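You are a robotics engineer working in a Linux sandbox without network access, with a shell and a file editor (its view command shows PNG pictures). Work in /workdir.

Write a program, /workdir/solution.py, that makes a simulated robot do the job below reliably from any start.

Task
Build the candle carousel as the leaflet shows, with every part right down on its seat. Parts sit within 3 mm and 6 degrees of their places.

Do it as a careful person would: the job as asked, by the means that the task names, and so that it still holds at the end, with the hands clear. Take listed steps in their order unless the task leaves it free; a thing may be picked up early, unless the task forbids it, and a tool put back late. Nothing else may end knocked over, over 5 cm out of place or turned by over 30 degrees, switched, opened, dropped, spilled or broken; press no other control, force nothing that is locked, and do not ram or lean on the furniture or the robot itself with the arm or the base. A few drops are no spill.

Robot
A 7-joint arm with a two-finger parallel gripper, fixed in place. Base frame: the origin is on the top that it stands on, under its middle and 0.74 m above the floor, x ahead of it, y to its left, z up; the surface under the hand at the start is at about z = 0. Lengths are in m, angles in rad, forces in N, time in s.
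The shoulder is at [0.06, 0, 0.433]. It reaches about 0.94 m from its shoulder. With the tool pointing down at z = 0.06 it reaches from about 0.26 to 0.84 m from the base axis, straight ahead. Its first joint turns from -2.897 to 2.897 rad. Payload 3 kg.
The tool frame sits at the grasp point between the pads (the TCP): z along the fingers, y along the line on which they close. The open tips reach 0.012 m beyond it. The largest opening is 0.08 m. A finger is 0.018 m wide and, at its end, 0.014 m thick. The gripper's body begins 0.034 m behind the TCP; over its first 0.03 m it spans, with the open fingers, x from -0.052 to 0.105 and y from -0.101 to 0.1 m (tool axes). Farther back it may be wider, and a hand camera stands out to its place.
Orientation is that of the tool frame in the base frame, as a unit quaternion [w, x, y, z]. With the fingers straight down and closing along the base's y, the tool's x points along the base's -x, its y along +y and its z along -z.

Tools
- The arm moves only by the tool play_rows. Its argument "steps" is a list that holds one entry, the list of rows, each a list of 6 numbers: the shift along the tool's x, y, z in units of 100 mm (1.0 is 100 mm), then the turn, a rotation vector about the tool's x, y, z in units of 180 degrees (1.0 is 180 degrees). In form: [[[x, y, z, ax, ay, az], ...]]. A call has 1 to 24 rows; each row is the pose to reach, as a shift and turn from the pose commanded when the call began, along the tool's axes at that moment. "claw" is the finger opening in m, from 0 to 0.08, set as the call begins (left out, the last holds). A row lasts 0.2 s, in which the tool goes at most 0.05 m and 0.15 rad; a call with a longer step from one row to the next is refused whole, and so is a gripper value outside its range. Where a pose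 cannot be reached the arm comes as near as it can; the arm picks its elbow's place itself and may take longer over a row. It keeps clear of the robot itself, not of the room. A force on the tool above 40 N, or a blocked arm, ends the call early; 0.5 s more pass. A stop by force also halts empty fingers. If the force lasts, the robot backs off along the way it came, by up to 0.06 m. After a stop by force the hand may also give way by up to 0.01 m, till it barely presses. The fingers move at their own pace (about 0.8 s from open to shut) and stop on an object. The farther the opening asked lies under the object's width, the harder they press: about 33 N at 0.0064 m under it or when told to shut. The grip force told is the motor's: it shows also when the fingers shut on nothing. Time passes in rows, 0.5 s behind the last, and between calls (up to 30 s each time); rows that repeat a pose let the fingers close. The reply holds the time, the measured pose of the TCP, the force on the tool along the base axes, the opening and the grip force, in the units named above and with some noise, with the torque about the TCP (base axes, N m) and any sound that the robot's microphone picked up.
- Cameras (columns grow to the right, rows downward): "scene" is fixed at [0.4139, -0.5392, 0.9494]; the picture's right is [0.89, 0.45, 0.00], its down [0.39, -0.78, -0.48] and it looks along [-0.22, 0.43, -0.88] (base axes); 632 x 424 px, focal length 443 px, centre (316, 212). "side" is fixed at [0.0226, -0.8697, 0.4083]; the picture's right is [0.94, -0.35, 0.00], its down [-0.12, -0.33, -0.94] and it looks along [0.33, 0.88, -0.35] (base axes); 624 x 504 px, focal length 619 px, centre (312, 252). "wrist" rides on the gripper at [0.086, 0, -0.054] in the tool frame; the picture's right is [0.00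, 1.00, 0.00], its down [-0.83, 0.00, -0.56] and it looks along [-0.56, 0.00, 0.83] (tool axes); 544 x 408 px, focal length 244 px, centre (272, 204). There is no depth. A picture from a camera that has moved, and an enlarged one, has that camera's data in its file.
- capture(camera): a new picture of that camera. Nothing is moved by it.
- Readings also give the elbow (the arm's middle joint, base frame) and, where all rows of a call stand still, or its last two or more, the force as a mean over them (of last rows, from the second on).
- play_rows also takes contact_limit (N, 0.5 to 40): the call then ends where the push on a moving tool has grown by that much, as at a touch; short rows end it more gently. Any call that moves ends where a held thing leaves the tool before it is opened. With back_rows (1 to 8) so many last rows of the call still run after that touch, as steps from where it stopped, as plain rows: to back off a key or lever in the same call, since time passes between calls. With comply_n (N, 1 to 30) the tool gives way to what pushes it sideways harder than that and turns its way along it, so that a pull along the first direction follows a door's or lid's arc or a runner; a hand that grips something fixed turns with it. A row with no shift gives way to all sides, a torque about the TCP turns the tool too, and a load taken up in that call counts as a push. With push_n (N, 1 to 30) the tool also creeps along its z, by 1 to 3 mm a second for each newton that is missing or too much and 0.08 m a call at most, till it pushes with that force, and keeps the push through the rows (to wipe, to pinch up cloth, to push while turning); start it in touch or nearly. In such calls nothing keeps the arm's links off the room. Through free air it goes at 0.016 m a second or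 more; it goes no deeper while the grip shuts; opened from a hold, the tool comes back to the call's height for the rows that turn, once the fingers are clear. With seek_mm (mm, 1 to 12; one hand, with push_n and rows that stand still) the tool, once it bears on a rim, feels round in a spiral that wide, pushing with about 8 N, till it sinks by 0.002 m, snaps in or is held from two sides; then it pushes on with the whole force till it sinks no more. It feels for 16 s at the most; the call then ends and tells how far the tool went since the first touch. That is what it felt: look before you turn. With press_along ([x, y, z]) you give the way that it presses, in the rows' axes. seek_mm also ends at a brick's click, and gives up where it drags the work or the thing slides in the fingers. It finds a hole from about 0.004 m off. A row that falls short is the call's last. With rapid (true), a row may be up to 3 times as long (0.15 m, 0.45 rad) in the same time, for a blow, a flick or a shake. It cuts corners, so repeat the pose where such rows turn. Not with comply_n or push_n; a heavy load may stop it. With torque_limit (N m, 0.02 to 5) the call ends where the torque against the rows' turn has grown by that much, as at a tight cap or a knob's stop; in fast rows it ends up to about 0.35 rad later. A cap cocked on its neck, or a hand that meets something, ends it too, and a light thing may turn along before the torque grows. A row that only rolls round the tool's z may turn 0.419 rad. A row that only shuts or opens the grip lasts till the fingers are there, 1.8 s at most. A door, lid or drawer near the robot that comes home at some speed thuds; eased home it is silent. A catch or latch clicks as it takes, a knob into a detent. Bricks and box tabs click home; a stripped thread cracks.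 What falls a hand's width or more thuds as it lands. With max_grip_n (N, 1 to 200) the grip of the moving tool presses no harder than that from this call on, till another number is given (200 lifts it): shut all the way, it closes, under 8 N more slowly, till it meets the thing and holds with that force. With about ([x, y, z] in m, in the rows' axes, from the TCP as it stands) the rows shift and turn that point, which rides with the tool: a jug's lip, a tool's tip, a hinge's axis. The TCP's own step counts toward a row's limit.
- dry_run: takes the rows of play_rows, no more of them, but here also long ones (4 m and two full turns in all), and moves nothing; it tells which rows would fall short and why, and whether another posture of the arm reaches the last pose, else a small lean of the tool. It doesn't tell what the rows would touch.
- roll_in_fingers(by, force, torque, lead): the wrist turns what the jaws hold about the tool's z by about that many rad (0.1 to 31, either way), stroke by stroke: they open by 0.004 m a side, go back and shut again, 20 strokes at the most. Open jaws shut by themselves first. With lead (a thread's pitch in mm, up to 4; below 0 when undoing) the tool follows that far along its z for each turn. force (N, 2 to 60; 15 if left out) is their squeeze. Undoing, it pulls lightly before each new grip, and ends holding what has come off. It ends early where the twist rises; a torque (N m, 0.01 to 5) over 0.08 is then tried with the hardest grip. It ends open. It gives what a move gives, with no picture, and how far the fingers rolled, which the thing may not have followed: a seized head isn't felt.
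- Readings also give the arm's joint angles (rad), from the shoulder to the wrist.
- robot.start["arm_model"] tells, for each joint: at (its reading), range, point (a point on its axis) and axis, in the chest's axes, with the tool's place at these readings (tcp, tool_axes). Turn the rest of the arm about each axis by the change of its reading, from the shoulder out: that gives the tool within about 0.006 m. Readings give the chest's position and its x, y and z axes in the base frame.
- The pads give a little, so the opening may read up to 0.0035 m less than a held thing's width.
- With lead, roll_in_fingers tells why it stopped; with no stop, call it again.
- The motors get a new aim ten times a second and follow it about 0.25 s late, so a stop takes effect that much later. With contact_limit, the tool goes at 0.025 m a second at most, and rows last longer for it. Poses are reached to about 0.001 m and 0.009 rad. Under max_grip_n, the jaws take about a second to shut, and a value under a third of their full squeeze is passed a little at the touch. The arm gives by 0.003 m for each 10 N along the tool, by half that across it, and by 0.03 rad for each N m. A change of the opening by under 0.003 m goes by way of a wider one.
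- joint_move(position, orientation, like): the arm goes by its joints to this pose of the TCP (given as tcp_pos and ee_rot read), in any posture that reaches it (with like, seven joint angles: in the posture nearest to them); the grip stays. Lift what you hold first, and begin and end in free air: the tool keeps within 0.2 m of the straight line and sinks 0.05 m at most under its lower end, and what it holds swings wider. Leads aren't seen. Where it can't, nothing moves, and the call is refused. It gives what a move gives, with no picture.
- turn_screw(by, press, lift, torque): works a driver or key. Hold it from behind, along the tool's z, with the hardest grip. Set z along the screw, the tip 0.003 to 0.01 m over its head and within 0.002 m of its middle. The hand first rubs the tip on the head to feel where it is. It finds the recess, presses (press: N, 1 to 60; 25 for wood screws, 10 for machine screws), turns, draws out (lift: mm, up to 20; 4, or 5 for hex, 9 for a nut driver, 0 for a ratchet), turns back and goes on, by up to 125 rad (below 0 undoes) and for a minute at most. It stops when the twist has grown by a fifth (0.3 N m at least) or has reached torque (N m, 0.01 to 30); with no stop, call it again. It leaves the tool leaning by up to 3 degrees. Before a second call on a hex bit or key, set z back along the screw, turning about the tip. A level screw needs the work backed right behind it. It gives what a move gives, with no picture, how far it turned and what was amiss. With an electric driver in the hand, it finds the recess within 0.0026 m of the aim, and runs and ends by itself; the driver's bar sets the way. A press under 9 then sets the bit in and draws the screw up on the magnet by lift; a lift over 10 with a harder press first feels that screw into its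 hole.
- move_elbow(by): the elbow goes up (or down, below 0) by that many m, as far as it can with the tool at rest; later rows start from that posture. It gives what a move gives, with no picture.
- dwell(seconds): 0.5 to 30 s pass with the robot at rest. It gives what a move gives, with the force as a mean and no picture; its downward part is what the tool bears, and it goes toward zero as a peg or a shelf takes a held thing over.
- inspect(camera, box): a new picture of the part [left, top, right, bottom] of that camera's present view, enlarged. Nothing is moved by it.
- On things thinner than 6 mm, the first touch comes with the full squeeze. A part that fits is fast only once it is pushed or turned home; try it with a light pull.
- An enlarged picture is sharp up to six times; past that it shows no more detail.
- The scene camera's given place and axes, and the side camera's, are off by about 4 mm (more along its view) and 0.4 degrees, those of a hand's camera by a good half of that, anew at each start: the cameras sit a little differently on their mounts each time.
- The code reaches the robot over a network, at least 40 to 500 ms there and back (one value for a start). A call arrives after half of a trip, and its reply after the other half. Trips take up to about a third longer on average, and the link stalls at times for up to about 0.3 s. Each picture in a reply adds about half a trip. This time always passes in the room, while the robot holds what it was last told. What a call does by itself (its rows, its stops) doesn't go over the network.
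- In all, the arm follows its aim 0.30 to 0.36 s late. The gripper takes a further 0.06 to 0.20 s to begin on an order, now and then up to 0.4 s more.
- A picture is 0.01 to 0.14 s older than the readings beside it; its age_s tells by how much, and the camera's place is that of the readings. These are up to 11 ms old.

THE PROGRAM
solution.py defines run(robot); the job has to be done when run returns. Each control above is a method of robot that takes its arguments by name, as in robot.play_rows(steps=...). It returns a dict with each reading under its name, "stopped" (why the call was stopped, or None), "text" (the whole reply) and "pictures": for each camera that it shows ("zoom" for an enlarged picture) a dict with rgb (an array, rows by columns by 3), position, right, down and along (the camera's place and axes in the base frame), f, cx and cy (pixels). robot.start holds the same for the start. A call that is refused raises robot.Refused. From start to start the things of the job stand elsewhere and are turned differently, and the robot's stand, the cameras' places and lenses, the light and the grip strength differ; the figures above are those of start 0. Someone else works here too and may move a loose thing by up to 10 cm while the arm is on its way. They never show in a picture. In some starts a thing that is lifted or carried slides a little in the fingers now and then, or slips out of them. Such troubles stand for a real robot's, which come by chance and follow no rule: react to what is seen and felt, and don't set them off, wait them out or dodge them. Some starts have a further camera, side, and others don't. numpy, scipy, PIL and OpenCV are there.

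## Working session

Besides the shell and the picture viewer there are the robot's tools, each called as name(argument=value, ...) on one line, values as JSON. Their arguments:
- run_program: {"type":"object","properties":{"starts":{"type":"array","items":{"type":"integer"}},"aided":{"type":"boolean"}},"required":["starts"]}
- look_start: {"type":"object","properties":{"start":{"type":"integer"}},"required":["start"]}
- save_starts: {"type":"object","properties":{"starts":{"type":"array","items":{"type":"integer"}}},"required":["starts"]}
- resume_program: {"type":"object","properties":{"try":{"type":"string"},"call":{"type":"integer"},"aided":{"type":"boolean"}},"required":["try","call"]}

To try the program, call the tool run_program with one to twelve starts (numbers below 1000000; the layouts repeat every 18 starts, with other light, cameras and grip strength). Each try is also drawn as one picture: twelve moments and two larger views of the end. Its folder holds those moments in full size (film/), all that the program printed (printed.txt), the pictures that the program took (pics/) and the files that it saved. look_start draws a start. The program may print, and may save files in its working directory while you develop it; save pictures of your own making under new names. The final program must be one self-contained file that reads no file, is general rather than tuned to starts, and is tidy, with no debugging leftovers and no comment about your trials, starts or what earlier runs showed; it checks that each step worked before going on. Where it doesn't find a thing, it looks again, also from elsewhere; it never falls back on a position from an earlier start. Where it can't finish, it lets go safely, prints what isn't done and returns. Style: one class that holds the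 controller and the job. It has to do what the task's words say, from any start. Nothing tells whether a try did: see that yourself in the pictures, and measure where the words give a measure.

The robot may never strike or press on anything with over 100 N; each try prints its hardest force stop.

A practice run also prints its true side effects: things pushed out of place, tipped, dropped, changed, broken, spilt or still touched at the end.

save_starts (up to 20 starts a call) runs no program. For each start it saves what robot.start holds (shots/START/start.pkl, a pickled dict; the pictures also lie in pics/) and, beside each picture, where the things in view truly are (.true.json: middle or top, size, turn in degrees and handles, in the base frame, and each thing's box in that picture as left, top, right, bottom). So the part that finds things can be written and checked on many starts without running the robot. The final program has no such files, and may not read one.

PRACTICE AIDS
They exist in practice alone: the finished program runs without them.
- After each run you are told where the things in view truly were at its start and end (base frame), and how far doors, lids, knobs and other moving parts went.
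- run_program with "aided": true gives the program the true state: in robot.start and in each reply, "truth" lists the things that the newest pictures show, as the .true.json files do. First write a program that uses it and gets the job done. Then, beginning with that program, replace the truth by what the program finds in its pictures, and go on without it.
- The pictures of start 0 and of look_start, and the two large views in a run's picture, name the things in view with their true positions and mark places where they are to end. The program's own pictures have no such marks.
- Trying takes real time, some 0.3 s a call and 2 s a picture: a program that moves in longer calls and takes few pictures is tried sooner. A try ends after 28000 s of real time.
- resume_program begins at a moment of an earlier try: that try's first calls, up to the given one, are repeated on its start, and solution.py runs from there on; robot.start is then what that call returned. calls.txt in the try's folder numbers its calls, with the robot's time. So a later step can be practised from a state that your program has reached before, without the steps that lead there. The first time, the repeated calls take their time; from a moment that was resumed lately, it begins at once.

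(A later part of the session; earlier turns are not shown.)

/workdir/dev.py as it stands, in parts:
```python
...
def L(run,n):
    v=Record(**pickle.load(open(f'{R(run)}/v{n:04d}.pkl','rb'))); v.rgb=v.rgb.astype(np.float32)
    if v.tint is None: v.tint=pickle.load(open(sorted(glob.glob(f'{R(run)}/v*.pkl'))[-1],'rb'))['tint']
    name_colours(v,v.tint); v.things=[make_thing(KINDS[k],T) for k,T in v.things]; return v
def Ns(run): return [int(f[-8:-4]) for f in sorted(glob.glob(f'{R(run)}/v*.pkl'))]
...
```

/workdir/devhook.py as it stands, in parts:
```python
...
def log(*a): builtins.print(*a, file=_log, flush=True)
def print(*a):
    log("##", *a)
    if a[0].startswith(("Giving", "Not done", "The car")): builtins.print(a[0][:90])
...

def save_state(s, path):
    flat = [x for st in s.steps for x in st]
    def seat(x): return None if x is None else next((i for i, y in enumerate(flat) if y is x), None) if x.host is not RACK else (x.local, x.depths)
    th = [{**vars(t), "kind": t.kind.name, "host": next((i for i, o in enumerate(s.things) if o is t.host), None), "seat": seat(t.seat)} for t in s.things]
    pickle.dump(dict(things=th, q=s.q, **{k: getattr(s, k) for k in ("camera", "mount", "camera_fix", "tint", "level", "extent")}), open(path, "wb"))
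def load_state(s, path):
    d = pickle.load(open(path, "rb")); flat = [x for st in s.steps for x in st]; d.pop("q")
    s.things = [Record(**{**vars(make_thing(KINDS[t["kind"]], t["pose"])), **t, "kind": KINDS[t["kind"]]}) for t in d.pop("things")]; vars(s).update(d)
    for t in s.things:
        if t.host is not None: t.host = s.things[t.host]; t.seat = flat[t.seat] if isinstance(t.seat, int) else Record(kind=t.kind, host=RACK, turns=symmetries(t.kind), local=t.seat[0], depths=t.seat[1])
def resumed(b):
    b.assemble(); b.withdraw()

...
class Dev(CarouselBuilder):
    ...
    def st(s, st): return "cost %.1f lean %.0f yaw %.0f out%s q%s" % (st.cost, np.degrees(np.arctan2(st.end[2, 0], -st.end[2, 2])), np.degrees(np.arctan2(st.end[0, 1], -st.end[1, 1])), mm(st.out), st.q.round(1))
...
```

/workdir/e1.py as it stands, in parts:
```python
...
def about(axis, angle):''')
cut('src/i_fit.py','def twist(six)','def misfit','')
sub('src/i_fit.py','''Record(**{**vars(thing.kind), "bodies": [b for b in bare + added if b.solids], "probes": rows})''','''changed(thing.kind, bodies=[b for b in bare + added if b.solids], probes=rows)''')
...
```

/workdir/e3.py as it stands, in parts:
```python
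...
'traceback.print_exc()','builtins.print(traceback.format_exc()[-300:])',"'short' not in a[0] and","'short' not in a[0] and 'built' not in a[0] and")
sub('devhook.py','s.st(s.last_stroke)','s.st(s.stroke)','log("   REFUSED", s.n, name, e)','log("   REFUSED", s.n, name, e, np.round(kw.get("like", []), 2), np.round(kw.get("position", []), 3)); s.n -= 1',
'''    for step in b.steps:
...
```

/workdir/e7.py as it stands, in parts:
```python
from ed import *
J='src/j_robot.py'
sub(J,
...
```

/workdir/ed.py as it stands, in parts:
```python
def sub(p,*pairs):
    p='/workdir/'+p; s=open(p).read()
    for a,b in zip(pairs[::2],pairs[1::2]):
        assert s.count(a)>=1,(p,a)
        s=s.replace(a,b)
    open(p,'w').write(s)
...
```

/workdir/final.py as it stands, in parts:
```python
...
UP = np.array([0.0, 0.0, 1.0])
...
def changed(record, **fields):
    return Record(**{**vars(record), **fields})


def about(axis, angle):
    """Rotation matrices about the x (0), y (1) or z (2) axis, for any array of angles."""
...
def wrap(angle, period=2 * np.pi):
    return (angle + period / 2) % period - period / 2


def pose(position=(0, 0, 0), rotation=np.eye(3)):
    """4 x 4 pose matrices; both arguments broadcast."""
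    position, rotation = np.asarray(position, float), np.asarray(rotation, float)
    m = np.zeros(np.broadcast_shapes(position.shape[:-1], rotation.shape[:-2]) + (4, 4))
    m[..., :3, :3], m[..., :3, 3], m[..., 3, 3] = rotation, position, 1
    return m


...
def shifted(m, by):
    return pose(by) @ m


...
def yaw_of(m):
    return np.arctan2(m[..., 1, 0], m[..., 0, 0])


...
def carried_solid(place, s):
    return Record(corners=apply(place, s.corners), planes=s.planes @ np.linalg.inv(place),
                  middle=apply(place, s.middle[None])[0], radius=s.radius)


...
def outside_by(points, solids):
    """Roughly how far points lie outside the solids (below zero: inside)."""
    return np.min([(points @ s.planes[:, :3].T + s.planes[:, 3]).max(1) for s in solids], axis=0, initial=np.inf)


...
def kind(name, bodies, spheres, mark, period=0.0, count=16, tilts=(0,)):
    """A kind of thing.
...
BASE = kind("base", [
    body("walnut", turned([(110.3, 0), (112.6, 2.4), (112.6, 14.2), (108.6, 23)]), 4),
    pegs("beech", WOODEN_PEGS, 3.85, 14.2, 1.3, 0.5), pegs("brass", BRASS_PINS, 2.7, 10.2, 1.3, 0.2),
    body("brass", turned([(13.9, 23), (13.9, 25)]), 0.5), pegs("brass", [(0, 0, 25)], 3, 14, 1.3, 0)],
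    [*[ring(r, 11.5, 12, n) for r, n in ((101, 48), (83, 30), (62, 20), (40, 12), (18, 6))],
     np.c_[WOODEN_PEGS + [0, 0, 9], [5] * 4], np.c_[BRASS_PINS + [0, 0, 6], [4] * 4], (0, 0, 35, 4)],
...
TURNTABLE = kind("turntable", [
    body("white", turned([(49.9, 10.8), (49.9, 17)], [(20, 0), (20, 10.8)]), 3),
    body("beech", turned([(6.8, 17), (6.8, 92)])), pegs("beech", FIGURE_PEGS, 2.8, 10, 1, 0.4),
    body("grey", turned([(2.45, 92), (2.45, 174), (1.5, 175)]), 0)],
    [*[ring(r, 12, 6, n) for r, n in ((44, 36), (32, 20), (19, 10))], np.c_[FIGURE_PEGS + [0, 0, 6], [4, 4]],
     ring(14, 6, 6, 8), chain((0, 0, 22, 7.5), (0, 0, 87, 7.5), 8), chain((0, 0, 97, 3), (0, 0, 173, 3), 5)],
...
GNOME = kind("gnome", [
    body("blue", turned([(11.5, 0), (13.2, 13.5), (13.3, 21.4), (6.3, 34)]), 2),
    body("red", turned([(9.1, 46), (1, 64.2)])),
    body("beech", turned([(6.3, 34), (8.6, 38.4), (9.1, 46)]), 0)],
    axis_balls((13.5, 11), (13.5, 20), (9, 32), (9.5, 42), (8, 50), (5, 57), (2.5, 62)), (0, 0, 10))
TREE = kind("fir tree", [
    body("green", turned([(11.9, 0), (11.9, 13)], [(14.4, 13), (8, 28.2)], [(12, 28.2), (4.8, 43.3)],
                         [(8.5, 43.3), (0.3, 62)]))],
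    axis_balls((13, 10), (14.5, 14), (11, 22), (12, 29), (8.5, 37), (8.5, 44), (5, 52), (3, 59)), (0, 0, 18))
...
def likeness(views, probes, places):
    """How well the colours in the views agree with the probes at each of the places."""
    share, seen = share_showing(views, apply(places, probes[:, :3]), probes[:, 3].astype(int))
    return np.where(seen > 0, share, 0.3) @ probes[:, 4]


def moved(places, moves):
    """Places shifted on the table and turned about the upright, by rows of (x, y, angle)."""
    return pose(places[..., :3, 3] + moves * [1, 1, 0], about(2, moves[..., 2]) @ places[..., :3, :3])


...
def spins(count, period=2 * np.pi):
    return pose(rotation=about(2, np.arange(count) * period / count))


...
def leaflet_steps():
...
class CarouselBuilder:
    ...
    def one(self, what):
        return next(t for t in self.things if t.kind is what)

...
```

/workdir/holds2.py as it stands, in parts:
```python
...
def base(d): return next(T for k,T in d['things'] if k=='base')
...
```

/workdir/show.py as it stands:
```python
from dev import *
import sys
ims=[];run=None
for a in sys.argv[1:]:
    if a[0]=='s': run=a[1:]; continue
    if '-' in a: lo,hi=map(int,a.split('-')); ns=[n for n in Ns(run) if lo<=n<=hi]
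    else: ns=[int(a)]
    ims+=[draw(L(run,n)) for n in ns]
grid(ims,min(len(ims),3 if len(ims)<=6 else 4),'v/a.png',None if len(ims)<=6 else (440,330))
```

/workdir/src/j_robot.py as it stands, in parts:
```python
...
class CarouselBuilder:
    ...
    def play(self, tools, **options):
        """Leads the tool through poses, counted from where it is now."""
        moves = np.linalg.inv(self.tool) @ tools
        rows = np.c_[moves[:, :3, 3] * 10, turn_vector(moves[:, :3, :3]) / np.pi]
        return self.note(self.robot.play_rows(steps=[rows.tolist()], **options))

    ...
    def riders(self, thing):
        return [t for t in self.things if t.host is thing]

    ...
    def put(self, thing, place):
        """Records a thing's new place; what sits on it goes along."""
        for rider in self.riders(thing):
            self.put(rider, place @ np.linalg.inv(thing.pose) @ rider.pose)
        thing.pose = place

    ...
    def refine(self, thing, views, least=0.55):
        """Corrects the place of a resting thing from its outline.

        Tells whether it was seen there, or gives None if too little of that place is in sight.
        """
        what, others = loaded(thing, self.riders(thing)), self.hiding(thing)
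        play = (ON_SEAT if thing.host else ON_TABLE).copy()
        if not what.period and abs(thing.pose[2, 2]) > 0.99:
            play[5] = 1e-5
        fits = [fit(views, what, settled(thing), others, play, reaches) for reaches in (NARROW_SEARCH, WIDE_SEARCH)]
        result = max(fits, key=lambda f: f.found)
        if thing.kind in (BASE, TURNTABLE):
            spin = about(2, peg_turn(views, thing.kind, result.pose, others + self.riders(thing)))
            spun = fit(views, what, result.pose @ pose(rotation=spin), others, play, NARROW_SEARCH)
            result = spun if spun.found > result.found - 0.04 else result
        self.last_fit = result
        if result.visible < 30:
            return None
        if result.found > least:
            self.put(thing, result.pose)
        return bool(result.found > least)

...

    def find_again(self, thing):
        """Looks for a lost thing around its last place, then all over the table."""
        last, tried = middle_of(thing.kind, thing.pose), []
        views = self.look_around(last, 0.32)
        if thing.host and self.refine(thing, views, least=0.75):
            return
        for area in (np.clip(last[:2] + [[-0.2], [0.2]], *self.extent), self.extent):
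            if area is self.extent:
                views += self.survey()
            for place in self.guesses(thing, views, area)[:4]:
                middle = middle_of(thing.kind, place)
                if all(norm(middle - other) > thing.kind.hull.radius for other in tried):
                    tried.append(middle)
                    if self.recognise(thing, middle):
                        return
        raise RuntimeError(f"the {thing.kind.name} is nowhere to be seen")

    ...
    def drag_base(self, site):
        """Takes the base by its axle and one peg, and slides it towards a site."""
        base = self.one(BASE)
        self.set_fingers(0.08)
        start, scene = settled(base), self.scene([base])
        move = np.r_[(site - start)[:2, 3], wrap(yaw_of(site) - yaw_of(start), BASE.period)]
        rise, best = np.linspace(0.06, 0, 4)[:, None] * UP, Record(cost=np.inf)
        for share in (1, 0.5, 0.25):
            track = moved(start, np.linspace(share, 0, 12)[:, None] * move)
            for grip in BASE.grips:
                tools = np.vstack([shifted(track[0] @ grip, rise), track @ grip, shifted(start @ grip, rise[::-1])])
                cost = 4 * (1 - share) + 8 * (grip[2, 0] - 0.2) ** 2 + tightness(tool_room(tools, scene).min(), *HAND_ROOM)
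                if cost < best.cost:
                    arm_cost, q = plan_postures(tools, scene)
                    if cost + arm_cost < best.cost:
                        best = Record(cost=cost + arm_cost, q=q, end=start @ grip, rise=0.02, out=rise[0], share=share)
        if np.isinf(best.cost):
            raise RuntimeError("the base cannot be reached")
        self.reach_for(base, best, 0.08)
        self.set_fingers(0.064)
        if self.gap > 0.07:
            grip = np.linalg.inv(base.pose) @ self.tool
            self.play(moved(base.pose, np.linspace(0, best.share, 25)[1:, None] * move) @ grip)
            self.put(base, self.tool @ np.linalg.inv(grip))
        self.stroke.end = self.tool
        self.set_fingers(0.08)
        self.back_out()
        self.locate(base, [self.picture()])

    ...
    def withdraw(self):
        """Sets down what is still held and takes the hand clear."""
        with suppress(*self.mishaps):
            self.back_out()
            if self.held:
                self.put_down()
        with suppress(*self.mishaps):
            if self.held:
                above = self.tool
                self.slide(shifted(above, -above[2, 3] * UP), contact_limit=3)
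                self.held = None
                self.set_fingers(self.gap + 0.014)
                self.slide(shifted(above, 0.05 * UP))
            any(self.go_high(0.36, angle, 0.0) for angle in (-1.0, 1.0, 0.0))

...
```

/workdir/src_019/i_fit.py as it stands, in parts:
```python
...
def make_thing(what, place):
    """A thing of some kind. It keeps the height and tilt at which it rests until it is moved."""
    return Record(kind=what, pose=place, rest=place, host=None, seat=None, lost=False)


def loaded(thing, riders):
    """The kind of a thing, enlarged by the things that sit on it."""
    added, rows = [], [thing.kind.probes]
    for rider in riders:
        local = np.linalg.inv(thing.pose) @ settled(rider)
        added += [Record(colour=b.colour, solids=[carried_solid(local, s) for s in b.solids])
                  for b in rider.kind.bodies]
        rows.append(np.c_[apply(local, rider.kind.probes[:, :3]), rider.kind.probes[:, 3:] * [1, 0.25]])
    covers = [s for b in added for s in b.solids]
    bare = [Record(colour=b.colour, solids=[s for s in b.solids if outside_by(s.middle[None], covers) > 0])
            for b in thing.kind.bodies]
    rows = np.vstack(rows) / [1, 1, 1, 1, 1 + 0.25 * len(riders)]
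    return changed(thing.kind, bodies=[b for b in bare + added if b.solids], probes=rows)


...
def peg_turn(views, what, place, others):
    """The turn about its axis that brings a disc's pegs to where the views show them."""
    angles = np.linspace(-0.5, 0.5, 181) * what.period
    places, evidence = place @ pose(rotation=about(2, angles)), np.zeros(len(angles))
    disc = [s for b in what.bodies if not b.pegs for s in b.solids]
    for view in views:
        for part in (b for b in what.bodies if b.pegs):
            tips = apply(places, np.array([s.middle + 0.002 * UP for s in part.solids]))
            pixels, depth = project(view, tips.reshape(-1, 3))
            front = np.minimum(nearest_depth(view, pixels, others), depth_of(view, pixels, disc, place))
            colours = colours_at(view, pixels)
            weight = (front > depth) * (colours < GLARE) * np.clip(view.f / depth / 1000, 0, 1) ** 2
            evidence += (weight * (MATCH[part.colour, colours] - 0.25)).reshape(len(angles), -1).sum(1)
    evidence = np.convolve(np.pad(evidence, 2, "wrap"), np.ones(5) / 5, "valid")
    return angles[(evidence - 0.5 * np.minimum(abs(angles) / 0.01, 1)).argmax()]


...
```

```bash
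cd /workdir && cat > e8.py <<'EOF'
from ed import *
J='src/j_robot.py'
sub('src/i_fit.py',
"""        added += [Record(colour=b.colour, solids=[carried_solid(local, s) for s in b.solids])
                  for b in rider.kind.bodies]""",
"""        added += [changed(b, solids=[carried_solid(local, s) for s in b.solids], pegs=False)
                  for b in rider.kind.bodies]""",
"""    bare = [Record(colour=b.colour, solids=[s for s in b.solids if outside_by(s.middle[None], covers) > 0])
            for b in thing.kind.bodies]""",
"""    bare = [changed(b, solids=[s for s in b.solids if outside_by(s.middle[None], covers) > 0])
            for b in thing.kind.bodies]""",
"brings a disc's pegs to where","brings a disc's bare pegs to where")
sub(J,
"""        if thing.kind in (BASE, TURNTABLE):
            spin = about(2, peg_turn(views, thing.kind, result.pose, others + self.riders(thing)))""",
"""        if thing.kind in (BASE, TURNTABLE) and any(b.pegs for b in what.bodies):
            spin = about(2, peg_turn(views, what, result.pose, others))""",
'''    def find_again(self, thing):''',
'''    def ridden_round(self, figure, views):
        """Looks for a figure all round the turntable, which may have spun; tells whether it is there."""
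        before = figure.host.pose
        places = before @ spins(72)
        self.put(figure.host, places[likeness(views, figure.kind.probes, places @ figure.seat.local).argmax()])
        seen = self.refine(figure, views, least=0.75)
        if not seen:
            self.put(figure.host, before)
        return seen

    def find_again(self, thing):''',
"""        if thing.host and self.refine(thing, views, least=0.75):
            return
""","""        if thing.host and self.refine(thing, views, least=0.75):
            return
        if thing.host and thing.kind in (GNOME, TREE) and self.ridden_round(thing, views):
            return
""",
"""            self.play(moved(base.pose, np.linspace(0, best.share, 25)[1:, None] * move) @ grip)
""","""            progress = np.linspace(0, 1, 25)[1:, None]
            track = shifted(moved(base.pose, progress * best.share * move), 0.003 * np.sin(np.pi * progress) * UP)
            self.play(track @ grip, contact_limit=15)
""",
"for angle in (-1.0, 1.0, 0.0))","for angle in (1.5, -1.5, 0.0))")
EOF
python e8.py && ./mk.sh && rm -rf runs/00* runs/01[0-6]_*/v0*.pkl; python - <<'EOF'
from dev import *
b=make_thing(BASE,np.eye(4)); st=leaflet_steps(); rs=[]
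tt=make_thing(TURNTABLE,st[0][0].local)
for step in st:
    for s in step:
        t=make_thing(s.kind,(b if s.host is BASE else tt).pose@s.local); t.host=b if s.host is BASE else tt; t.seat=s; rs.append(t)
    print(s.kind.name,[[len(x.solids) for x in loaded(h,[r for r in rs if r.host is h]).bodies if x.pegs] for h in (b,tt)])
EOF
```

```text
turntable [[4, 4], [2]]
fir tree [[4, 4], []]
pillar [[4], []]
top cross [[4], []]
candle cup [[], []]
candle [[], []]
fan wheel [[], []]
```

```bash
cd /workdir && cat > t_spin.py <<'EOF'
from dev import *
import os
src=open('devhook.py').read(); exec(src[src.index('def save_state'):src.index('def resumed')])
class S(CarouselBuilder):
    def __init__(s): s.steps=leaflet_steps(); s.held=None
for run,k in (('020_start44',GNOME),('020_start36',TREE),('020_start40',TREE),('020_start53',GNOME)):
    f=sorted(glob.glob(f'runs/{run}/state*.pkl'))[-1]; n0=int(f[-8:-4]); ns=[n for n in Ns('runs/'+run) if n>n0][:8]
    b=S(); load_state(b,f); vs=[L('runs/'+run,n) for n in ns[4:]]
    y0=np.degrees(yaw_of(b.one(TURNTABLE).pose)); ok=b.ridden_round(b.one(k),vs)
    print(run,ns,ok,b.last_fit.found,b.last_fit.visible,y0,np.degrees(yaw_of(b.one(TURNTABLE).pose)))
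EOF
python t_spin.py
```

```text
020_start44 [485, 487, 489, 491, 495, 497, 499, 501] None 0.0 0 73.35889815196019 73.35889815196019
020_start36 [462, 464, 466, 468, 472, 474, 476, 478] None 0.0 0 165.50292480690672 165.50292480690672
020_start40 [450, 452, 454, 456, 460, 462, 464, 466] None 0.0 6 -179.77646833048567 -179.77646833048567
020_start53 [471, 473, 475, 477, 481, 483, 485, 487] None 0.0 0 124.81803931562153 124.81803931562153
```

```bash
cd /workdir && python show.py s44 485-501 s36 462-468
```

```text
(no output)
```

View /workdir/v/a.png

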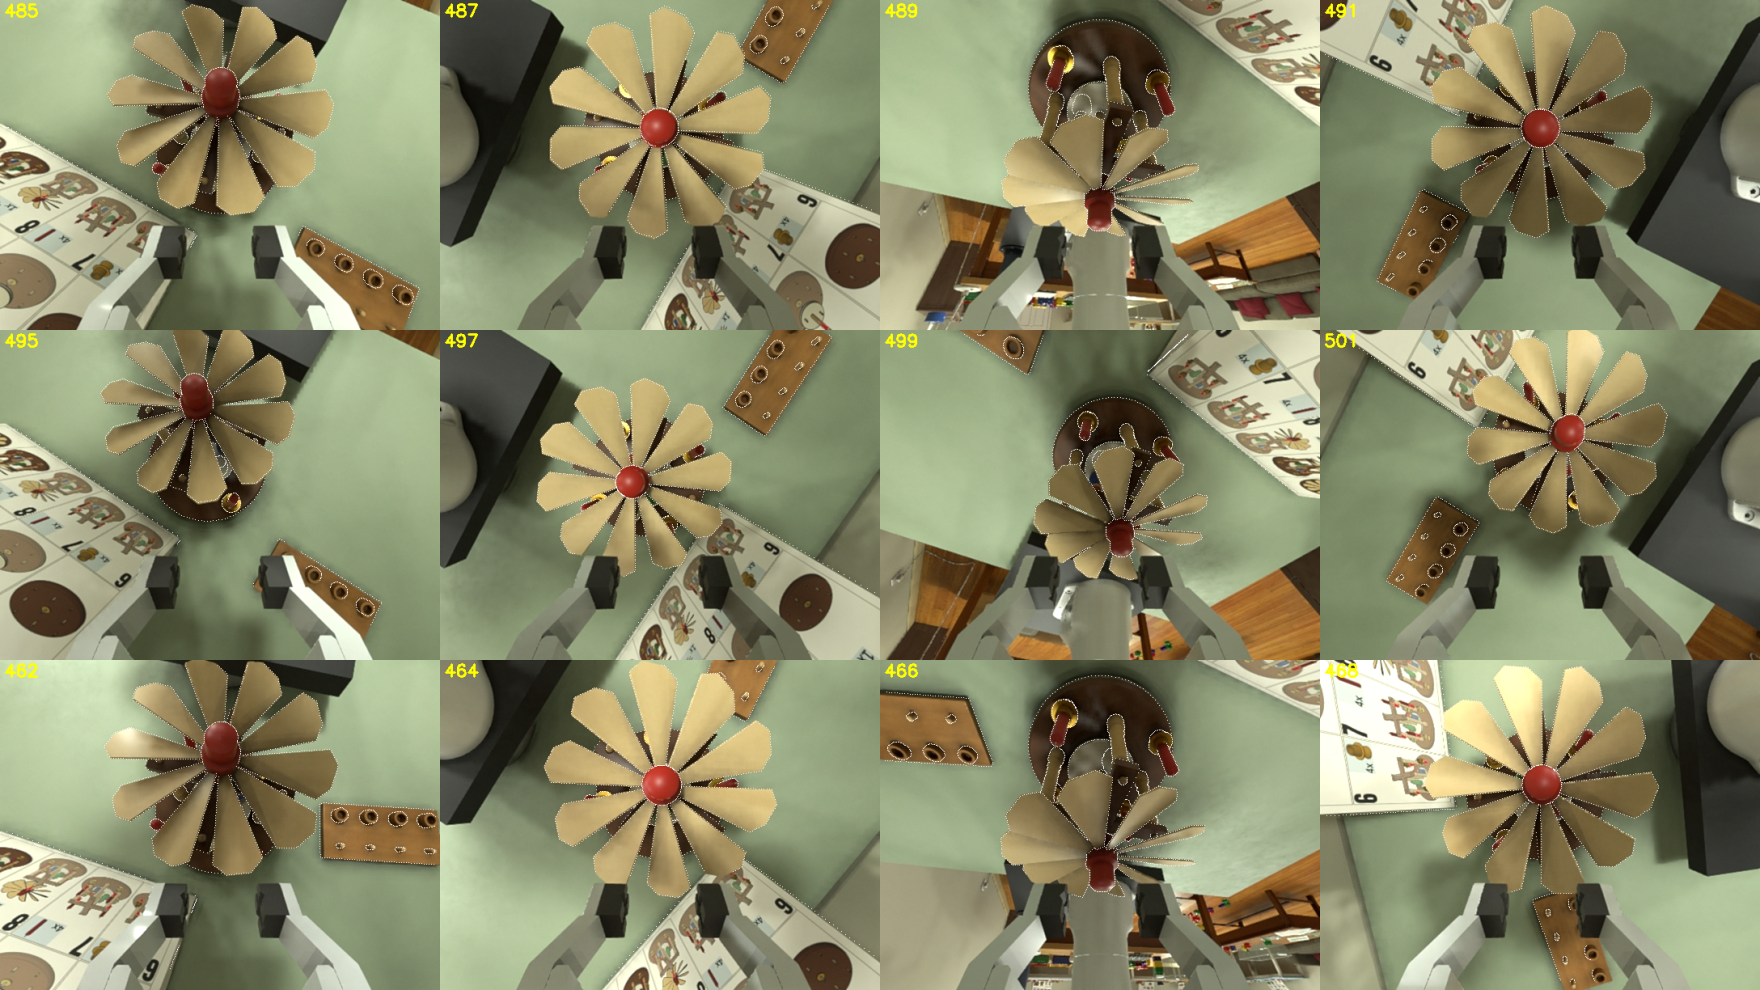

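```bash
cd /workdir && cat > t_lo.py <<'EOF'
import glob,re,collections,numpy as np
S=collections.defaultdict(list)
for f in sorted(glob.glob('runs/019_*/log.txt')+glob.glob('runs/020_*/log.txt')):
    G=collections.defaultdict(list)
    for l in open(f):
        m=re.match(r'\s+(\d+) see (.*?) (FAIL|HID)? ?([\d.]+)/(\d+)',l)
        if m: G[int(m[1])].append((m[2].strip(),float(m[4]),int(m[5])))
    for n,g in G.items():
        if len(g)>=16:
            post=any(k=='fan wheel' for k,_,_ in g)
            for k,fo,v in g: S[post,k].append((fo,v))
for k in sorted(S):
    a=np.array(S[k]); print(k,len(a),'vis',np.percentile(a[:,1],[0,10,50]).round(),'found(vis>=30)',np.percentile(a[a[:,1]>=30,0],[0,10,50]).round(2) if (a[:,1]>=30).any() else '')
EOF
python t_lo.py; cat > t_spin.py <<'EOF'
from dev import *
src=open('devhook.py').read(); exec(src[src.index('def save_state'):src.index('def resumed')])
class S(CarouselBuilder):
    def __init__(s): s.steps=leaflet_steps(); s.held=None
for run in ('020_start44','020_start36','020_start40','020_start53','020_start43','020_start41'):
    f=sorted(glob.glob(f'runs/{run}/state*.pkl'))[-3]; n0=int(f[-8:-4]); ns=[n for n in Ns('runs/'+run) if n>n0][:4]
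    vs=[L('runs/'+run,n) for n in ns]
    for k in (GNOME,TREE):
        b=S(); load_state(b,f); T=b.one(TURNTABLE); y0=yaw_of(T.pose); b.put(T,T.pose@pose(rotation=about(2,1.0)))
        ok=b.ridden_round(b.one(k),vs)
        print(run,k.name,ok,'%.2f'%b.last_fit.found,b.last_fit.visible,'%.0f'%np.degrees(wrap(yaw_of(T.pose)-y0)))
EOF
python t_spin.py
```

```text
(False, 'base') 24 vis [3187. 3280. 3493.] found(vis>=30) [0.87 0.9  0.94]
(False, 'candle') 96 vis [123. 129. 140.] found(vis>=30) [0.83 0.91 0.97]
(False, 'candle cup') 96 vis [106. 116. 168.] found(vis>=30) [0.81 0.87 0.95]
(False, 'fir tree') 24 vis [ 64.  95. 129.] found(vis>=30) [0.86 0.92 0.94]
(False, 'gnome') 24 vis [ 32.  51. 144.] found(vis>=30) [0.87 0.9  0.95]
(False, 'pillar') 96 vis [ 25.  42. 134.] found(vis>=30) [0.8  0.88 0.94]
(False, 'top cross') 24 vis [616. 619. 624.] found(vis>=30) [0.93 0.94 0.96]
(False, 'turntable') 24 vis [511. 530. 574.] found(vis>=30) [0.89 0.9  0.92]
(True, 'base') 20 vis [ 727.  767. 1168.] found(vis>=30) [0.84 0.86 0.9 ]
(True, 'candle') 80 vis [ 0.  0. 56.] found(vis>=30) [0.75 0.82 0.94]
(True, 'candle cup') 80 vis [ 0. 14. 47.] found(vis>=30) [0.71 0.75 0.89]
(True, 'fan wheel') 20 vis [3444. 3448. 3460.] found(vis>=30) [0.93 0.94 0.95]
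(True, 'fir tree') 20 vis [ 0.  0. 14.] found(vis>=30) [0.82 0.85 0.96]
(True, 'gnome') 20 vis [0. 0. 0.] found(vis>=30) [0.9  0.91 0.94]
(True, 'pillar') 80 vis [ 0.  0. 68.] found(vis>=30) [0.83 0.86 0.94]
(True, 'top cross') 20 vis [ 56.  96. 116.] found(vis>=30) [0.79 0.81 0.88]
(True, 'turntable') 20 vis [4883. 4903. 5024.] found(vis>=30) [0.91 0.93 0.95]
020_start44 gnome True 0.89 161 -3
020_start44 fir tree True 0.89 119 -3
020_start36 gnome True 0.91 161 -3
020_start36 fir tree True 0.97 118 -3
020_start40 gnome True 0.98 147 -3
020_start40 fir tree True 0.92 114 -3
020_start53 gnome True 0.98 186 2
020_start53 fir tree True 0.95 93 2
020_start43 gnome True 0.94 150 2
020_start43 fir tree True 0.92 113 -3
020_start41 gnome True 0.97 110 2
020_start41 fir tree True 0.98 168 -3
```

```bash
cd /workdir && cat src/b_solid.py src/c_body.py src/d_cam.py
```

```text
# ---------------------------------------------------------------- shapes (drawn in mm)

def solid(corners):
    """A convex solid with its corners, its face planes and a sphere around it."""
    corners = np.asarray(corners, float) / 1000
    hull = ConvexHull(corners)
    corners = corners[hull.vertices]
    middle = (corners.min(0) + corners.max(0)) / 2
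    return Record(corners=corners, planes=np.unique(hull.equations.round(7), axis=0),
                  middle=middle, radius=norm(corners - middle).max())


def carried_solid(place, s):
    return Record(corners=apply(place, s.corners), planes=s.planes @ np.linalg.inv(place),
                  middle=apply(place, s.middle[None])[0], radius=s.radius)


def polar(radius, angle, height=0.0):
    return np.stack(np.broadcast_arrays(radius * np.cos(angle), radius * np.sin(angle), height), -1)


def turned(*profiles, at=(0, 0, 0)):
    """Solids of revolution, one for each convex profile of (radius, height) pairs."""
    angles = np.arange(64) * np.pi / 32
    return [solid(np.vstack([polar(r, angles, z) for r, z in profile]) + at) for profile in profiles]


def block(xs, ys, zs):
    return [(x, y, z) for x in xs for y in ys for z in zs]


def outside_by(points, solids):
    """Roughly how far points lie outside the solids (below zero: inside)."""
    return np.min([(points @ s.planes[:, :3].T + s.planes[:, 3]).max(1) for s in solids], axis=0, initial=np.inf)


# ---------------------------------------------------------------- the robot's bulk

def balls(*rows):
    """Spheres (x, y, z, radius), given in mm."""
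    return np.vstack(rows).astype(float) / 1000


def chain(a, b, step):
    """Spheres in a row from sphere a to sphere b."""
    return np.linspace(a, b, 2 + int(norm(np.subtract(a, b)[:3]) / step))


def ring(radius, height, size, count):
    return np.c_[polar(radius, np.arange(count) * 2 * np.pi / count, height), np.full(count, size)]


def carried(place, spheres):
    centres = apply(place, spheres[:, :3])
    return np.concatenate([centres, np.broadcast_to(spheres[:, 3:], centres.shape[:-1] + (1,))], -1)


LINK_BALLS = (
    balls((0, 0, 120, 62), (0, 0, 180, 62), (0, 0, 250, 62), (82, 55, 316, 58)),
    balls((0, -55, 0, 58), (-82, 0, 70, 60)),
    balls((0, 0, -240, 58), (0, 30, -195, 55), (0, 75, -140, 36), (0, 88, -90, 34),
          (0, 90, -45, 36), (0, 82, 0, 54), (0, 35, 0, 54)),
    balls((0, -8, 0, 52), (-88, 0, -38, 52), (-88, 0, 10, 50), (-88, 0, 58, 50)))
SHOULDER_BALLS = balls(chain((0, -78, 0, 62), (0, 78, 0, 62), 45))
COLUMN_BALLS = balls(chain((60, 0, 200, 66), (60, 0, 400, 66), 40), (55, 0, 130, 82),
                     (-15, 0, 130, 90))
PEDESTAL_BALLS = balls(
    *[chain((x, -112, 85, 20), (x, 208, 85, 20), 16) for x in (133, 100)],
    *[chain((-190, y, 85, 20), (133, y, 85, 20), 16) for y in (-112, 208)],
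    *[chain((-100, y, 85, 20), (70, y, 85, 20), 35) for y in (120, 165)],
    ring(100, 30, 30, 24), chain((-160, 170, 120, 45), (-160, 170, 1000, 45), 50))
HAND_BOXES = np.array([
    [(-21, -102, -66), (21, 102, -34)], [(-27, -102, -80), (27, 102, -55)],
    [(-33, -105, -125), (33, 105, -78)], [(-45, -45, -160), (45, 45, -103)],
    [(-38, -95, -152), (38, 0, -103)], [(-53, -23, -90), (0, 23, -44)],
    [(72, -16, -90), (110, 16, -48)], [(50, -7, -95), (75, 7, -66)],
    [(0, -7, -105), (50, 7, -77)]]) / 1000
FINGER_BOXES = np.array([[(-9, 0, -7), (9, 15, 12)], [(-11, 8, -20), (11, 23, -6)],
                         [(-11, 14, -34), (11, 27, -18)]]) / 1000
# The fingers may come this much nearer to things than the rest of the hand.
BOX_ALLOWANCE = np.repeat([0, 0.005], [len(HAND_BOXES), 2 * len(FINGER_BOXES)])
FAR = 0.04


def hand_boxes(gap):
    """Low and high corners of boxes around the hand and its fingers, in the tool frame."""
    finger = FINGER_BOXES + [0, gap / 2, 0]
    return np.vstack([HAND_BOXES, finger, np.sort(finger * [1, -1, 1], axis=1)])


def hand_corners(gap):
    return np.vstack([block(*box.T) for box in hand_boxes(gap)])


def hand_room(tools, spheres, gap):
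    """Distance (up to FAR) from the hand at poses (n, 4, 4) to spheres (m, 4) or (n, m, 4)."""
    local = (spheres[..., :3] - tools[:, None, :3, 3]) @ tools[:, :3, :3]
    radius = np.broadcast_to(spheres[..., 3], local.shape[:2])
    boxes = hand_boxes(gap)
    outside = np.maximum(boxes[:, 0].min(0) - local, local - boxes[:, 1].max(0)).max(-1)
    which, near = np.nonzero(outside - radius < FAR)
    local, radius = local[which, near].T.astype(np.float32, order="C"), radius[which, near]
    distance, room = np.full(len(radius), np.inf), np.full(len(tools), FAR)
    for (low, high), allowance in zip(boxes[..., None].astype(np.float32), BOX_ALLOWANCE):
        beyond = np.maximum(np.maximum(low - local, local - high), 0)
        distance = np.minimum(distance, np.sqrt((beyond * beyond).sum(0)) + allowance)
    np.minimum.at(room, which, distance - radius)
    return room


def ball_room(some, others):
    """Least distance between the spheres (n, k, 4) and the spheres (m, 4) or (n, m, 4)."""
    a, b = some[..., :3], others[..., :3]
    square = (a * a).sum(-1)[..., None] + (b * b).sum(-1)[..., None, :] - 2 * a @ np.swapaxes(b, -1, -2)
    gaps = np.sqrt(np.maximum(square, 0)) - some[..., 3:] - others[..., None, :, 3]
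    return gaps.min((-1, -2), initial=1.0)


def own_room(q, links, gap):
    """How far the forearm and the hand stay from the robot's own column and upper arm."""
    trunk = np.concatenate([carried(pose(SHOULDER, about(2, q[:, 0])), SHOULDER_BALLS),
                            np.broadcast_to(COLUMN_BALLS, (len(q),) + COLUMN_BALLS.shape)], 1)
    wrist = np.concatenate([carried(links[2], LINK_BALLS[2][2:]), carried(links[3], LINK_BALLS[3])], 1)
    upper = np.concatenate([trunk, carried(links[0], LINK_BALLS[0])], 1)
    folded = hand_room(links[4], carried(links[2], LINK_BALLS[2][:4]), gap)
    return np.minimum.reduce([ball_room(wrist, trunk), hand_room(links[4], upper, gap), folded + 0.01])


# ---------------------------------------------------------------- pictures

def make_view(picture):
    axes = np.c_[picture["right"], picture["down"], picture["along"]]
    told = pose(picture["position"], Rotation.from_matrix(axes).as_matrix())
    rgb = np.asarray(picture["rgb"], np.float32)
    return Record(rgb=rgb, told=told, pose=told, f=picture["f"], size=np.array(rgb.shape[1::-1]),
                  centre=np.array([picture["cx"], picture["cy"]]) - 0.5)


def project(view, points):
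    """Pixels and depths of points."""
    local = (points - view.pose[:3, 3]) @ view.pose[:3, :3]
    depth = local[..., 2]
    return view.centre + view.f * local[..., :2] / np.maximum(depth, 1e-3)[..., None], depth


def rays(view, pixels):
    """Directions through pixels, each one unit of depth long."""
    flat = (pixels - view.centre) / view.f
    return flat @ view.pose[:3, :2].T + view.pose[:3, 2]


def in_frame(view, pixels, border=0):
    return ((pixels >= border) & (pixels <= view.size - 1 - border)).all(-1)


def sample(image, pixels):
    """Interpolated values of an image at a two-dimensional array of pixels."""
    return cv2.remap(image, pixels.astype(np.float32), None, cv2.INTER_LINEAR)


def depth_of(view, pixels, solids, place):
    """The depth at which each pixel's ray first meets the solids (inf where it misses)."""
    eye = (view.pose[:3, 3] - place[:3, 3]) @ place[:3, :3]
    ways = rays(view, pixels) @ place[:3, :3]
    units, depth = unit(ways), np.full(len(pixels), np.inf)
    for s in solids:
        to = s.middle - eye
        near = np.flatnonzero(to @ to - (units @ to) ** 2 < s.radius ** 2)
        if len(near):
            slope = ways[near] @ s.planes[:, :3].T + 1e-12
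            cut = -(s.planes[:, :3] @ eye + s.planes[:, 3]) / slope
            enter = np.where(slope < 0, cut, 0).max(1)
            leave = np.where(slope > 0, cut, np.inf).min(1)
            depth[near] = np.minimum(depth[near], np.where(enter < leave, enter, np.inf))
    return depth


def outline(view, solids, place, spacing):
    """Points (in the solids' own frame) on their joint outline, and its outward normals."""
    points, normals = [np.zeros((0, 3))], [np.zeros((0, 2))]
    for s in solids:
        pixels, depth = project(view, apply(place, s.corners))
        if depth.min() < 0.01 or (pixels.max(0) < 0).any() or (pixels.min(0) > view.size).any():
            continue
        a = cv2.convexHull(pixels.astype(np.float32), returnPoints=False)[:, 0]
        b = np.roll(a, -1)
        sides = pixels[b] - pixels[a]
        ends = np.cumsum(norm(sides))
        along = np.arange(spacing / 2, ends[-1], spacing)
        k = np.searchsorted(ends, along)
        back = ((ends[k] - along) / norm(sides[k]))[:, None]
        points.append(s.corners[a[k]] * back + s.corners[b[k]] * (1 - back))
        normals.append(unit(sides[k])[:, ::-1] * [1, -1])
    points, normals = np.vstack(points), np.vstack(normals)
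    pixels = project(view, apply(place, points))[0]
    keep = in_frame(view, pixels, 5)
    keep[keep] = np.isinf(depth_of(view, (pixels + normals)[keep], solids, place))
    return points[keep], normals[keep]


# Logarithms of red and of blue over green, less those of the table top.
PALETTE = dict(
    table=[(0, 0), (-0.1, -0.1), (0.02, -0.12), (-0.03, 0.1)],
    white=[(0.1, 0.07), (0.11, 0.12), (0.12, 0.01)],
    grey=[(0.07, 0.22), (0.02, 0.35)],
    walnut=[(0.21, 0.08), (0.3, 0.01), (0.38, -0.09), (0.43, -0.19), (0.52, -0.15), (0.52, -0.28)],
    beech=[(0.21, -0.12), (0.26, -0.2), (0.3, -0.26), (0.33, -0.35)],
    oak=[(0.39, -0.3), (0.43, -0.41), (0.48, -0.5)],
    brass=[(0.17, -0.35), (0.26, -0.5), (0.33, -0.65), (0.38, -1.0), (0.55, -0.8)],
    red=[(0.75, -0.03), (1.1, -0.15)],
    green=[(-0.35, -0.22), (-0.65, -0.45)],
    blue=[(-0.15, 0.45), (-0.3, 0.7)])
COLOURS = [*PALETTE, "glare", "hidden"]
TABLE, WHITE, GREY, GLARE, HIDDEN = map(COLOURS.index, ("table", "white", "grey", "glare", "hidden"))
MISTAKEN = dict(white=dict(grey=0.3, glare=1), grey=dict(white=1, glare=1), walnut=dict(oak=0.5),
                beech=dict(oak=0.3, brass=0.2, glare=0.5), oak=dict(walnut=0.3, beech=0.3, brass=0.2),
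                brass=dict(glare=0.9, beech=0.25, oak=0.2), red=dict(walnut=0.15))
MATCH = np.array([[MISTAKEN.get(a, {}).get(b, a == b) for b in COLOURS] for a in COLOURS], float)


def colour_table():
    steps = np.arange(-150, 151) / 100
    grid = np.stack(np.meshgrid(steps, steps, indexing="ij"), -1)
    return np.argmin([norm(grid[:, :, None] - PALETTE[c]).min(-1) for c in PALETTE], axis=0).astype(np.uint8)


COLOUR_TABLE = colour_table()


def tints(view):
    logs = np.log(cv2.GaussianBlur(view.rgb, (0, 0), 0.8 if view.f < 400 else 1.3) + 8)
    return logs[..., ::2] - logs[..., 1:2]


def table_tint(views):
    """The commonest greenish tint in the views."""
    values = np.vstack([tints(v)[::4, ::4].reshape(-1, 2) for v in views])
    counts, red, blue = np.histogram2d(*values.T, (50, 100), ((-0.28, -0.03), (-0.5, 0)))
    i, j = np.unravel_index(cv2.GaussianBlur(counts, (0, 0), 2).argmax(), counts.shape)
    return np.median(values[norm(values - [red[i], blue[j]]) < 0.05], axis=0)


def name_colours(view, tint):
    """Gives each pixel the number of its colour, and marks where the robot's own hand is."""
    index = np.clip((tints(view) - tint) * 100 + 150.5, 0, 300).astype(int)
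    view.colours = COLOUR_TABLE[index[..., 0], index[..., 1]]
    view.colours[(view.colours == WHITE) & (view.rgb[..., 1] < 60)] = GREY
    view.colours[(view.rgb[..., 0] > 243) & (view.rgb[..., 1] > 235)] = GLARE
    view.hand, view.past_hand = hand_solids(view.gap), view.colours.copy()
    blank_out(view, view.hand, view.tool)


def blank_out(view, solids, place):
    for s in solids:
        pixels = np.clip(project(view, apply(place, s.corners))[0], -30000, 30000)
        cv2.fillConvexPoly(view.past_hand, cv2.convexHull(pixels.round().astype(np.int32)), HIDDEN)


def hand_solids(gap):
    """Convex pieces that cover what the hand's camera sees of the hand."""
    half = gap * 500
    pad = block((-10.5, 10.5), (half - 0.7, half + 17), (-8.5, 13.5))
    shank = block((-11, 11), (half + 3, half + 18), (-3,)) + block((-13, 13), (half + 8, half + 29), (-22, -40))
    pieces = [np.array(p) * [1, side, 1] for p in (pad, shank) for side in (1, -1)]
    return [solid(p) for p in pieces + [block((-22, 22), (-100, 100), (-32, -60))]]


def colours_at(view, pixels, past_hand=False):
    """The colour numbers at pixels; outside the picture nothing is known."""
    index = np.clip(pixels + 0.5, 0, view.size - 1).astype(int)
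    colours = view.past_hand if past_hand else view.colours
    return np.where(in_frame(view, pixels), colours[index[..., 1], index[..., 0]], HIDDEN)


def share_showing(views, points, colours):
    """For each point, the share of the views that show the colour there, and how many show anything."""
    hits, seen = np.zeros((2,) + points.shape[:-1])
    for view in views:
        found = colours_at(view, project(view, points)[0], True)
        hits += MATCH[colours, found]
        seen += found != HIDDEN
    return hits / np.maximum(seen, 1), seen
```

```bash
cd /workdir && cat src/g_plan.py; awk 'length>120{print FILENAME":"FNR": "length}' src/*.py; python - <<'EOF'
import ast,re
s=open('/workdir/final.py').read(); t=ast.parse(s)
names=[n.name for n in ast.walk(t) if isinstance(n,ast.FunctionDef)]+[x.id for n in t.body if isinstance(n,ast.Assign) for tg in n.targets for x in ast.walk(tg) if isinstance(x,ast.Name)]
print([n for n in names if len(re.findall(r'\b'+n+r'\b',s))<2])
EOF
```

```text
# ---------------------------------------------------------------- planning moves
# A scene holds the spheres to keep clear of, the table's extent, the finger gap and the
# spheres of the load (in the tool frame).

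HAND_ROOM = (0.004, 0.016)
ARM_ROOM = (0.006, 0.03)


def near_balls(spheres, points, reach):
    points = points.reshape(-1, 3)
    outside = np.maximum(points.min(0) - spheres[:, :3], spheres[:, :3] - points.max(0))
    return spheres[norm(np.maximum(outside, 0)) - spheres[:, 3] < reach]


def wall_room(points, scene):
    """Distance to the table top, the walls behind it and to its left, and the furniture to its right."""
    x, y, z = np.moveaxis(points[..., :3], -1, 0)
    (_, right), (back, left) = scene.extent
    return np.minimum.reduce([z, back - 0.01 - x, left - 0.01 - y, np.maximum(y - right + 0.03, z - 0.3)])


def tool_room(tools, scene):
    """Room around the hand at poses (n, 4, 4). The fingers may all but touch the table."""
    walls = wall_room(apply(tools, hand_corners(scene.gap)), scene)
    walls = np.where(np.repeat(BOX_ALLOWANCE, 8) > 0, 8 * walls, walls).min(1)
    middles = apply(tools, np.array([[0.01, 0, -0.08]]))
    return np.minimum(walls, hand_room(tools, near_balls(scene.balls, middles, 0.13 + FAR), scene.gap))


def spheres_room(spheres, scene):
    """Room around groups of spheres (n, k, 4)."""
    if not spheres.size:
        return np.full(len(spheres), FAR)
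    others = near_balls(scene.balls, spheres[..., :3], spheres[..., 3].max() + FAR)
    return np.minimum(ball_room(spheres, others), (wall_room(spheres, scene) - spheres[..., 3]).min(1))


def arm_room(q, scene):
    """Room around the arm in postures (n, 7), the robot's own body included."""
    links = link_poses(q)
    spheres = np.concatenate([carried(*pair) for pair in zip(links, LINK_BALLS)], 1)
    return np.minimum(spheres_room(spheres, scene), own_room(q, links, scene.gap))


def travel_rooms(q, scene):
    """Room around the hand, the arm and the load, and how far hand and load are above the smaller parts."""
    tools = link_poses(q)[4]
    load = carried(tools, scene.load)
    heights = np.hstack([apply(tools, hand_corners(scene.gap))[..., 2], load[..., 2] - load[..., 3]])
    return np.c_[tool_room(tools, scene), arm_room(q, scene), spheres_room(load, scene), heights.min(1) - 0.045]


def tightness(room, least, ample):
    """A cost that is nil with ample room and endless with less than the least."""
    return np.where(room < least, np.inf, 4 * np.maximum((ample - room) / (ample - least), 0) ** 2)


def plan_postures(tools, scene):
    """The cost of leading the tool through the poses, and the best posture for the last of them."""
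    q = postures(tools[:1], 0.04, 0.04)[1]
    if not len(q):
        return np.inf, None
    path = [q[np.argsort(awkwardness(q) + tightness(arm_room(q, scene), *ARM_ROOM))[:12]]]
    for tool in tools[:0:-2][::-1]:
        path.append(follow(path[-1], tool))
    q = np.concatenate(path)
    ease = np.linalg.svd(jacobian(q) * np.repeat([[1], [0.3]], 3, 0), compute_uv=False)[:, -1]
    cost = (awkwardness(q) + tightness(arm_room(q, scene), *ARM_ROOM) + tightness(ease, 0.02, 0.07)
            + np.where(joint_room(q).min(1) < 0.035, np.inf, 0)).reshape(len(path), -1).max(0)
    return cost.min(), path[-1][cost.argmin()]


def plan_stroke(end, scene, rise, away, cargo):
    """The way out from a tool pose: straight up by rise, then away until the arm can travel.

    The way suits both the open hand that leaves the cargo's spheres behind and the hand that carries them.
    """
    lift, best = np.linspace(0, rise, 2 + int(rise / 0.015))[:, None] * UP, Record(cost=np.inf)
    sideways = polar(1, np.arctan2(end[1, 1], end[0, 1]) + np.arange(8) * np.pi / 4)
    for way in unit(np.vstack([UP, sideways + 1.5 * UP, sideways + 0.4 * UP])):
        cost = 0.5 * (1 - way[2])
        if cost < best.cost:
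            leave = rise * UP + np.linspace(0, away, 2 + int(away / 0.012))[1:, None] * way
            tools = shifted(end, np.vstack([lift, leave]))
            hand, load = tool_room(tools, scene), spheres_room(carried(pose(leave), cargo), scene)
            cost += (tightness(hand.min(), *HAND_ROOM) + tightness(load.min(), 0.001, 0.005)
                     + tightness(min(hand[-1], load[-1]), 0.006, 0.025))
            past = hand_room(tools, cargo, scene.gap)
            cost += tightness(past.min() - min(past[0], 0.011), -0.003, -0.001)
            if cost < best.cost:
                best = Record(cost=cost, end=end, rise=rise, out=leave[-1], tools=tools)
    if np.isfinite(best.cost):
        cost, best.q = plan_postures(best.tools, scene)
        best.cost += cost
    return best


def stroke_options(ends, scene, gaps, extra=0.0, rise=0.0, away=0.0, cargo=np.zeros((0, 4))):
    """Tool poses (grips, variants, 4, 4) with a low guess of what a stroke to each of them costs."""
    cargo = np.broadcast_to(cargo, ends.shape[1:2] + cargo.shape[-2:])
    gaps, cost = np.broadcast_to(np.minimum(gaps, 0.08), len(ends)), np.zeros(ends.shape[:2])
    scenes = [changed(scene, gap=gap) for gap in gaps]
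    for gap in np.unique(gaps):
        alike = np.flatnonzero(gaps == gap)
        for some in np.array_split(alike, min(1 + cost[alike].size // 60, len(alike))):
            rooms = tool_room(ends[some].reshape(-1, 4, 4), scenes[some[0]])
            cost[some] = tightness(rooms, *HAND_ROOM).reshape(len(some), -1)
    roomy = np.isfinite(cost)
    if roomy.any():
        index, q = postures(ends[roomy], 0.12, 0.04)
        posture = np.full(roomy.sum(), np.inf)
        np.minimum.at(posture, index, awkwardness(q))
        cost[roomy] += posture
    extra = np.broadcast_to(extra, cost.shape)
    return Record(ends=ends, scenes=scenes, rise=rise, away=away, cargo=cargo, extra=extra, strokes={},
                  cost=cost + extra)


def choose(*options):
    """The grip whose strokes cost least in all, as (grip number, strokes), or None."""
    while True:
        total = sum(o.cost.min(1) for o in options)
        grip = total.argmin()
        if np.isinf(total[grip]):
            return None
        keys = [(grip, o.cost[grip].argmin()) for o in options]
        unsure = [(o, key) for o, key in zip(options, keys) if key not in o.strokes]
        if not unsure:
            return grip, [o.strokes[key] for o, key in zip(options, keys)]
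        o, key = unsure[-1]
        o.strokes[key] = plan_stroke(o.ends[key], o.scenes[grip], o.rise, o.away, o.cargo[key[1]])
        o.cost += 0.01
        for known, stroke in o.strokes.items():
            o.cost[known] = stroke.cost + o.extra[known]


def joint_line(a, b, step=0.015):
    """Postures on the straight way from a to b, so close that nothing moves much more than the step."""
    corners = np.array(block((-0.05, 0.1), (-0.1, 0.1), (-0.2, 0.1)))
    track = apply(link_poses(np.linspace(a, b, 7))[4], corners)
    return np.linspace(a, b, 3 + int(norm(np.diff(track, axis=0)).max(1).sum() / step))


def route_test(ends, scene, margin, upright):
    """A test for the postures of a route: the farther from its ends, the more room they must leave."""
    end_room, end_tools = np.minimum(travel_rooms(ends, scene) - 0.003, 0.015), link_poses(ends)[4]
    keep_upright = upright is not None and (end_tools[:, 2, :3] @ upright > 0.9).all()

    def fine(q):
        tools = link_poses(q)[4]
        wanted = (end_room + 0.12 * apart(tools[:, None], end_tools)[..., None]).min(1)
        good = (travel_rooms(q, scene) > np.minimum(wanted, margin)).all(1)
        return good & (tools[:, 2, :3] @ upright > 0.75) if keep_upright else good

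    return fine


def free_part(a, b, fine):
    """The postures on the straight way from a to b that come before the first unfit one, and whether that is all."""
    line = joint_line(a, b)[1:]
    for first in range(0, len(line), 16):
        good = fine(line[first:first + 16])
        if not good.all():
            return line[:first + good.argmin()], False
    return line, True


def grow_route(start, goal, fine):
    """Grows branches from both ends towards random, raised postures until two of them meet."""
    random, trees = np.random.default_rng(1), ([[start]], [[goal]])
    for count in range(400):
        side = count % 2
        aim = start + np.clip(random.uniform(-0.5, 1.5), 0, 1) * (goal - start)
        aim = aim[None] + random.normal(0, random.uniform(0, 0.05 + count / 200), 7)
        shift = np.r_[random.normal(0, 0.015, 2), random.uniform(0, 0.07)]
        for _ in range(4):
            aim = np.clip(follow(aim, shifted(link_poses(aim)[4], shift)), JOINT_LOW + 0.08, JOINT_HIGH - 0.08)
        aim, met = aim[0], []
        for tree in (trees[side], trees[1 - side]):
            branch = tree[norm(np.array([b[-1] for b in tree]) - aim).argmin()]
            line, whole = free_part(branch[-1], aim, fine)
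            if not whole and len(line) < 2:
                break
            aim = aim if whole else line[len(line) * 2 // 3]
            tree.append(branch + [aim])
            met.append(whole)
        if met[1:] == [True]:
            return trees[0][-1] + trees[1][-1][-2::-1]
    return None


def shortened(route, fine):
    """The route with its corners cut where that is safe."""
    for _ in range(2):
        rest = [q for a, b in zip(route, route[1:]) for q in np.linspace(a, b, 4)[1:]]
        route = route[:1]
        while rest:
            far = next((k for k in range(len(rest) - 1, 0, -1) if free_part(route[-1], rest[k], fine)[1]), 0)
            route, rest = route + [rest[far]], rest[far + 1:]
        route = route[::-1]
    return route


def plan_route(start, goal, scene, upright):
    """The postures at the corners of a free way from start to goal, or None.

    If it can, the way leaves ample room and keeps upright (in tool axes) pointing up.
    """
    for margin, axis in ((0.028, upright), (0.015, None)):
        fine = route_test(np.array([start, goal]), scene, margin, axis)
        if free_part(start, goal, fine)[1]:
            return [start, goal]
        route = grow_route(start, goal, fine)
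        if route:
            return shortened(route, fine)
    return None


def legs(a, b):
    """Cuts a straight way in joint space into legs on which the tool goes nearly straight."""
    track = link_poses(np.linspace(a, b, 9))[4][:, :3, 3]
    sag = min(track[0, 2], track[-1, 2]) - track[:, 2].min()
    if sag < 0.03 and norm(track - np.linspace(track[0], track[-1], 9)).max() < 0.1:
        return [b]
    return legs(a, (a + b) / 2) + legs((a + b) / 2, b)


def between(a, b, count):
    """Poses from a to b, evenly shifted and turned."""
    part = np.linspace(0, 1, count)[:, None]
    return pose(a[:3, 3] + part * (b - a)[:3, 3], a[:3, :3] @ turn(part * turn_vector(a[:3, :3].T @ b[:3, :3])))
src/j_robot.py:312: 122
src/j_robot.py:580: 123
src/j_robot.py:618: 123
src/j_robot.py:622: 122
['run', '__init__']
```

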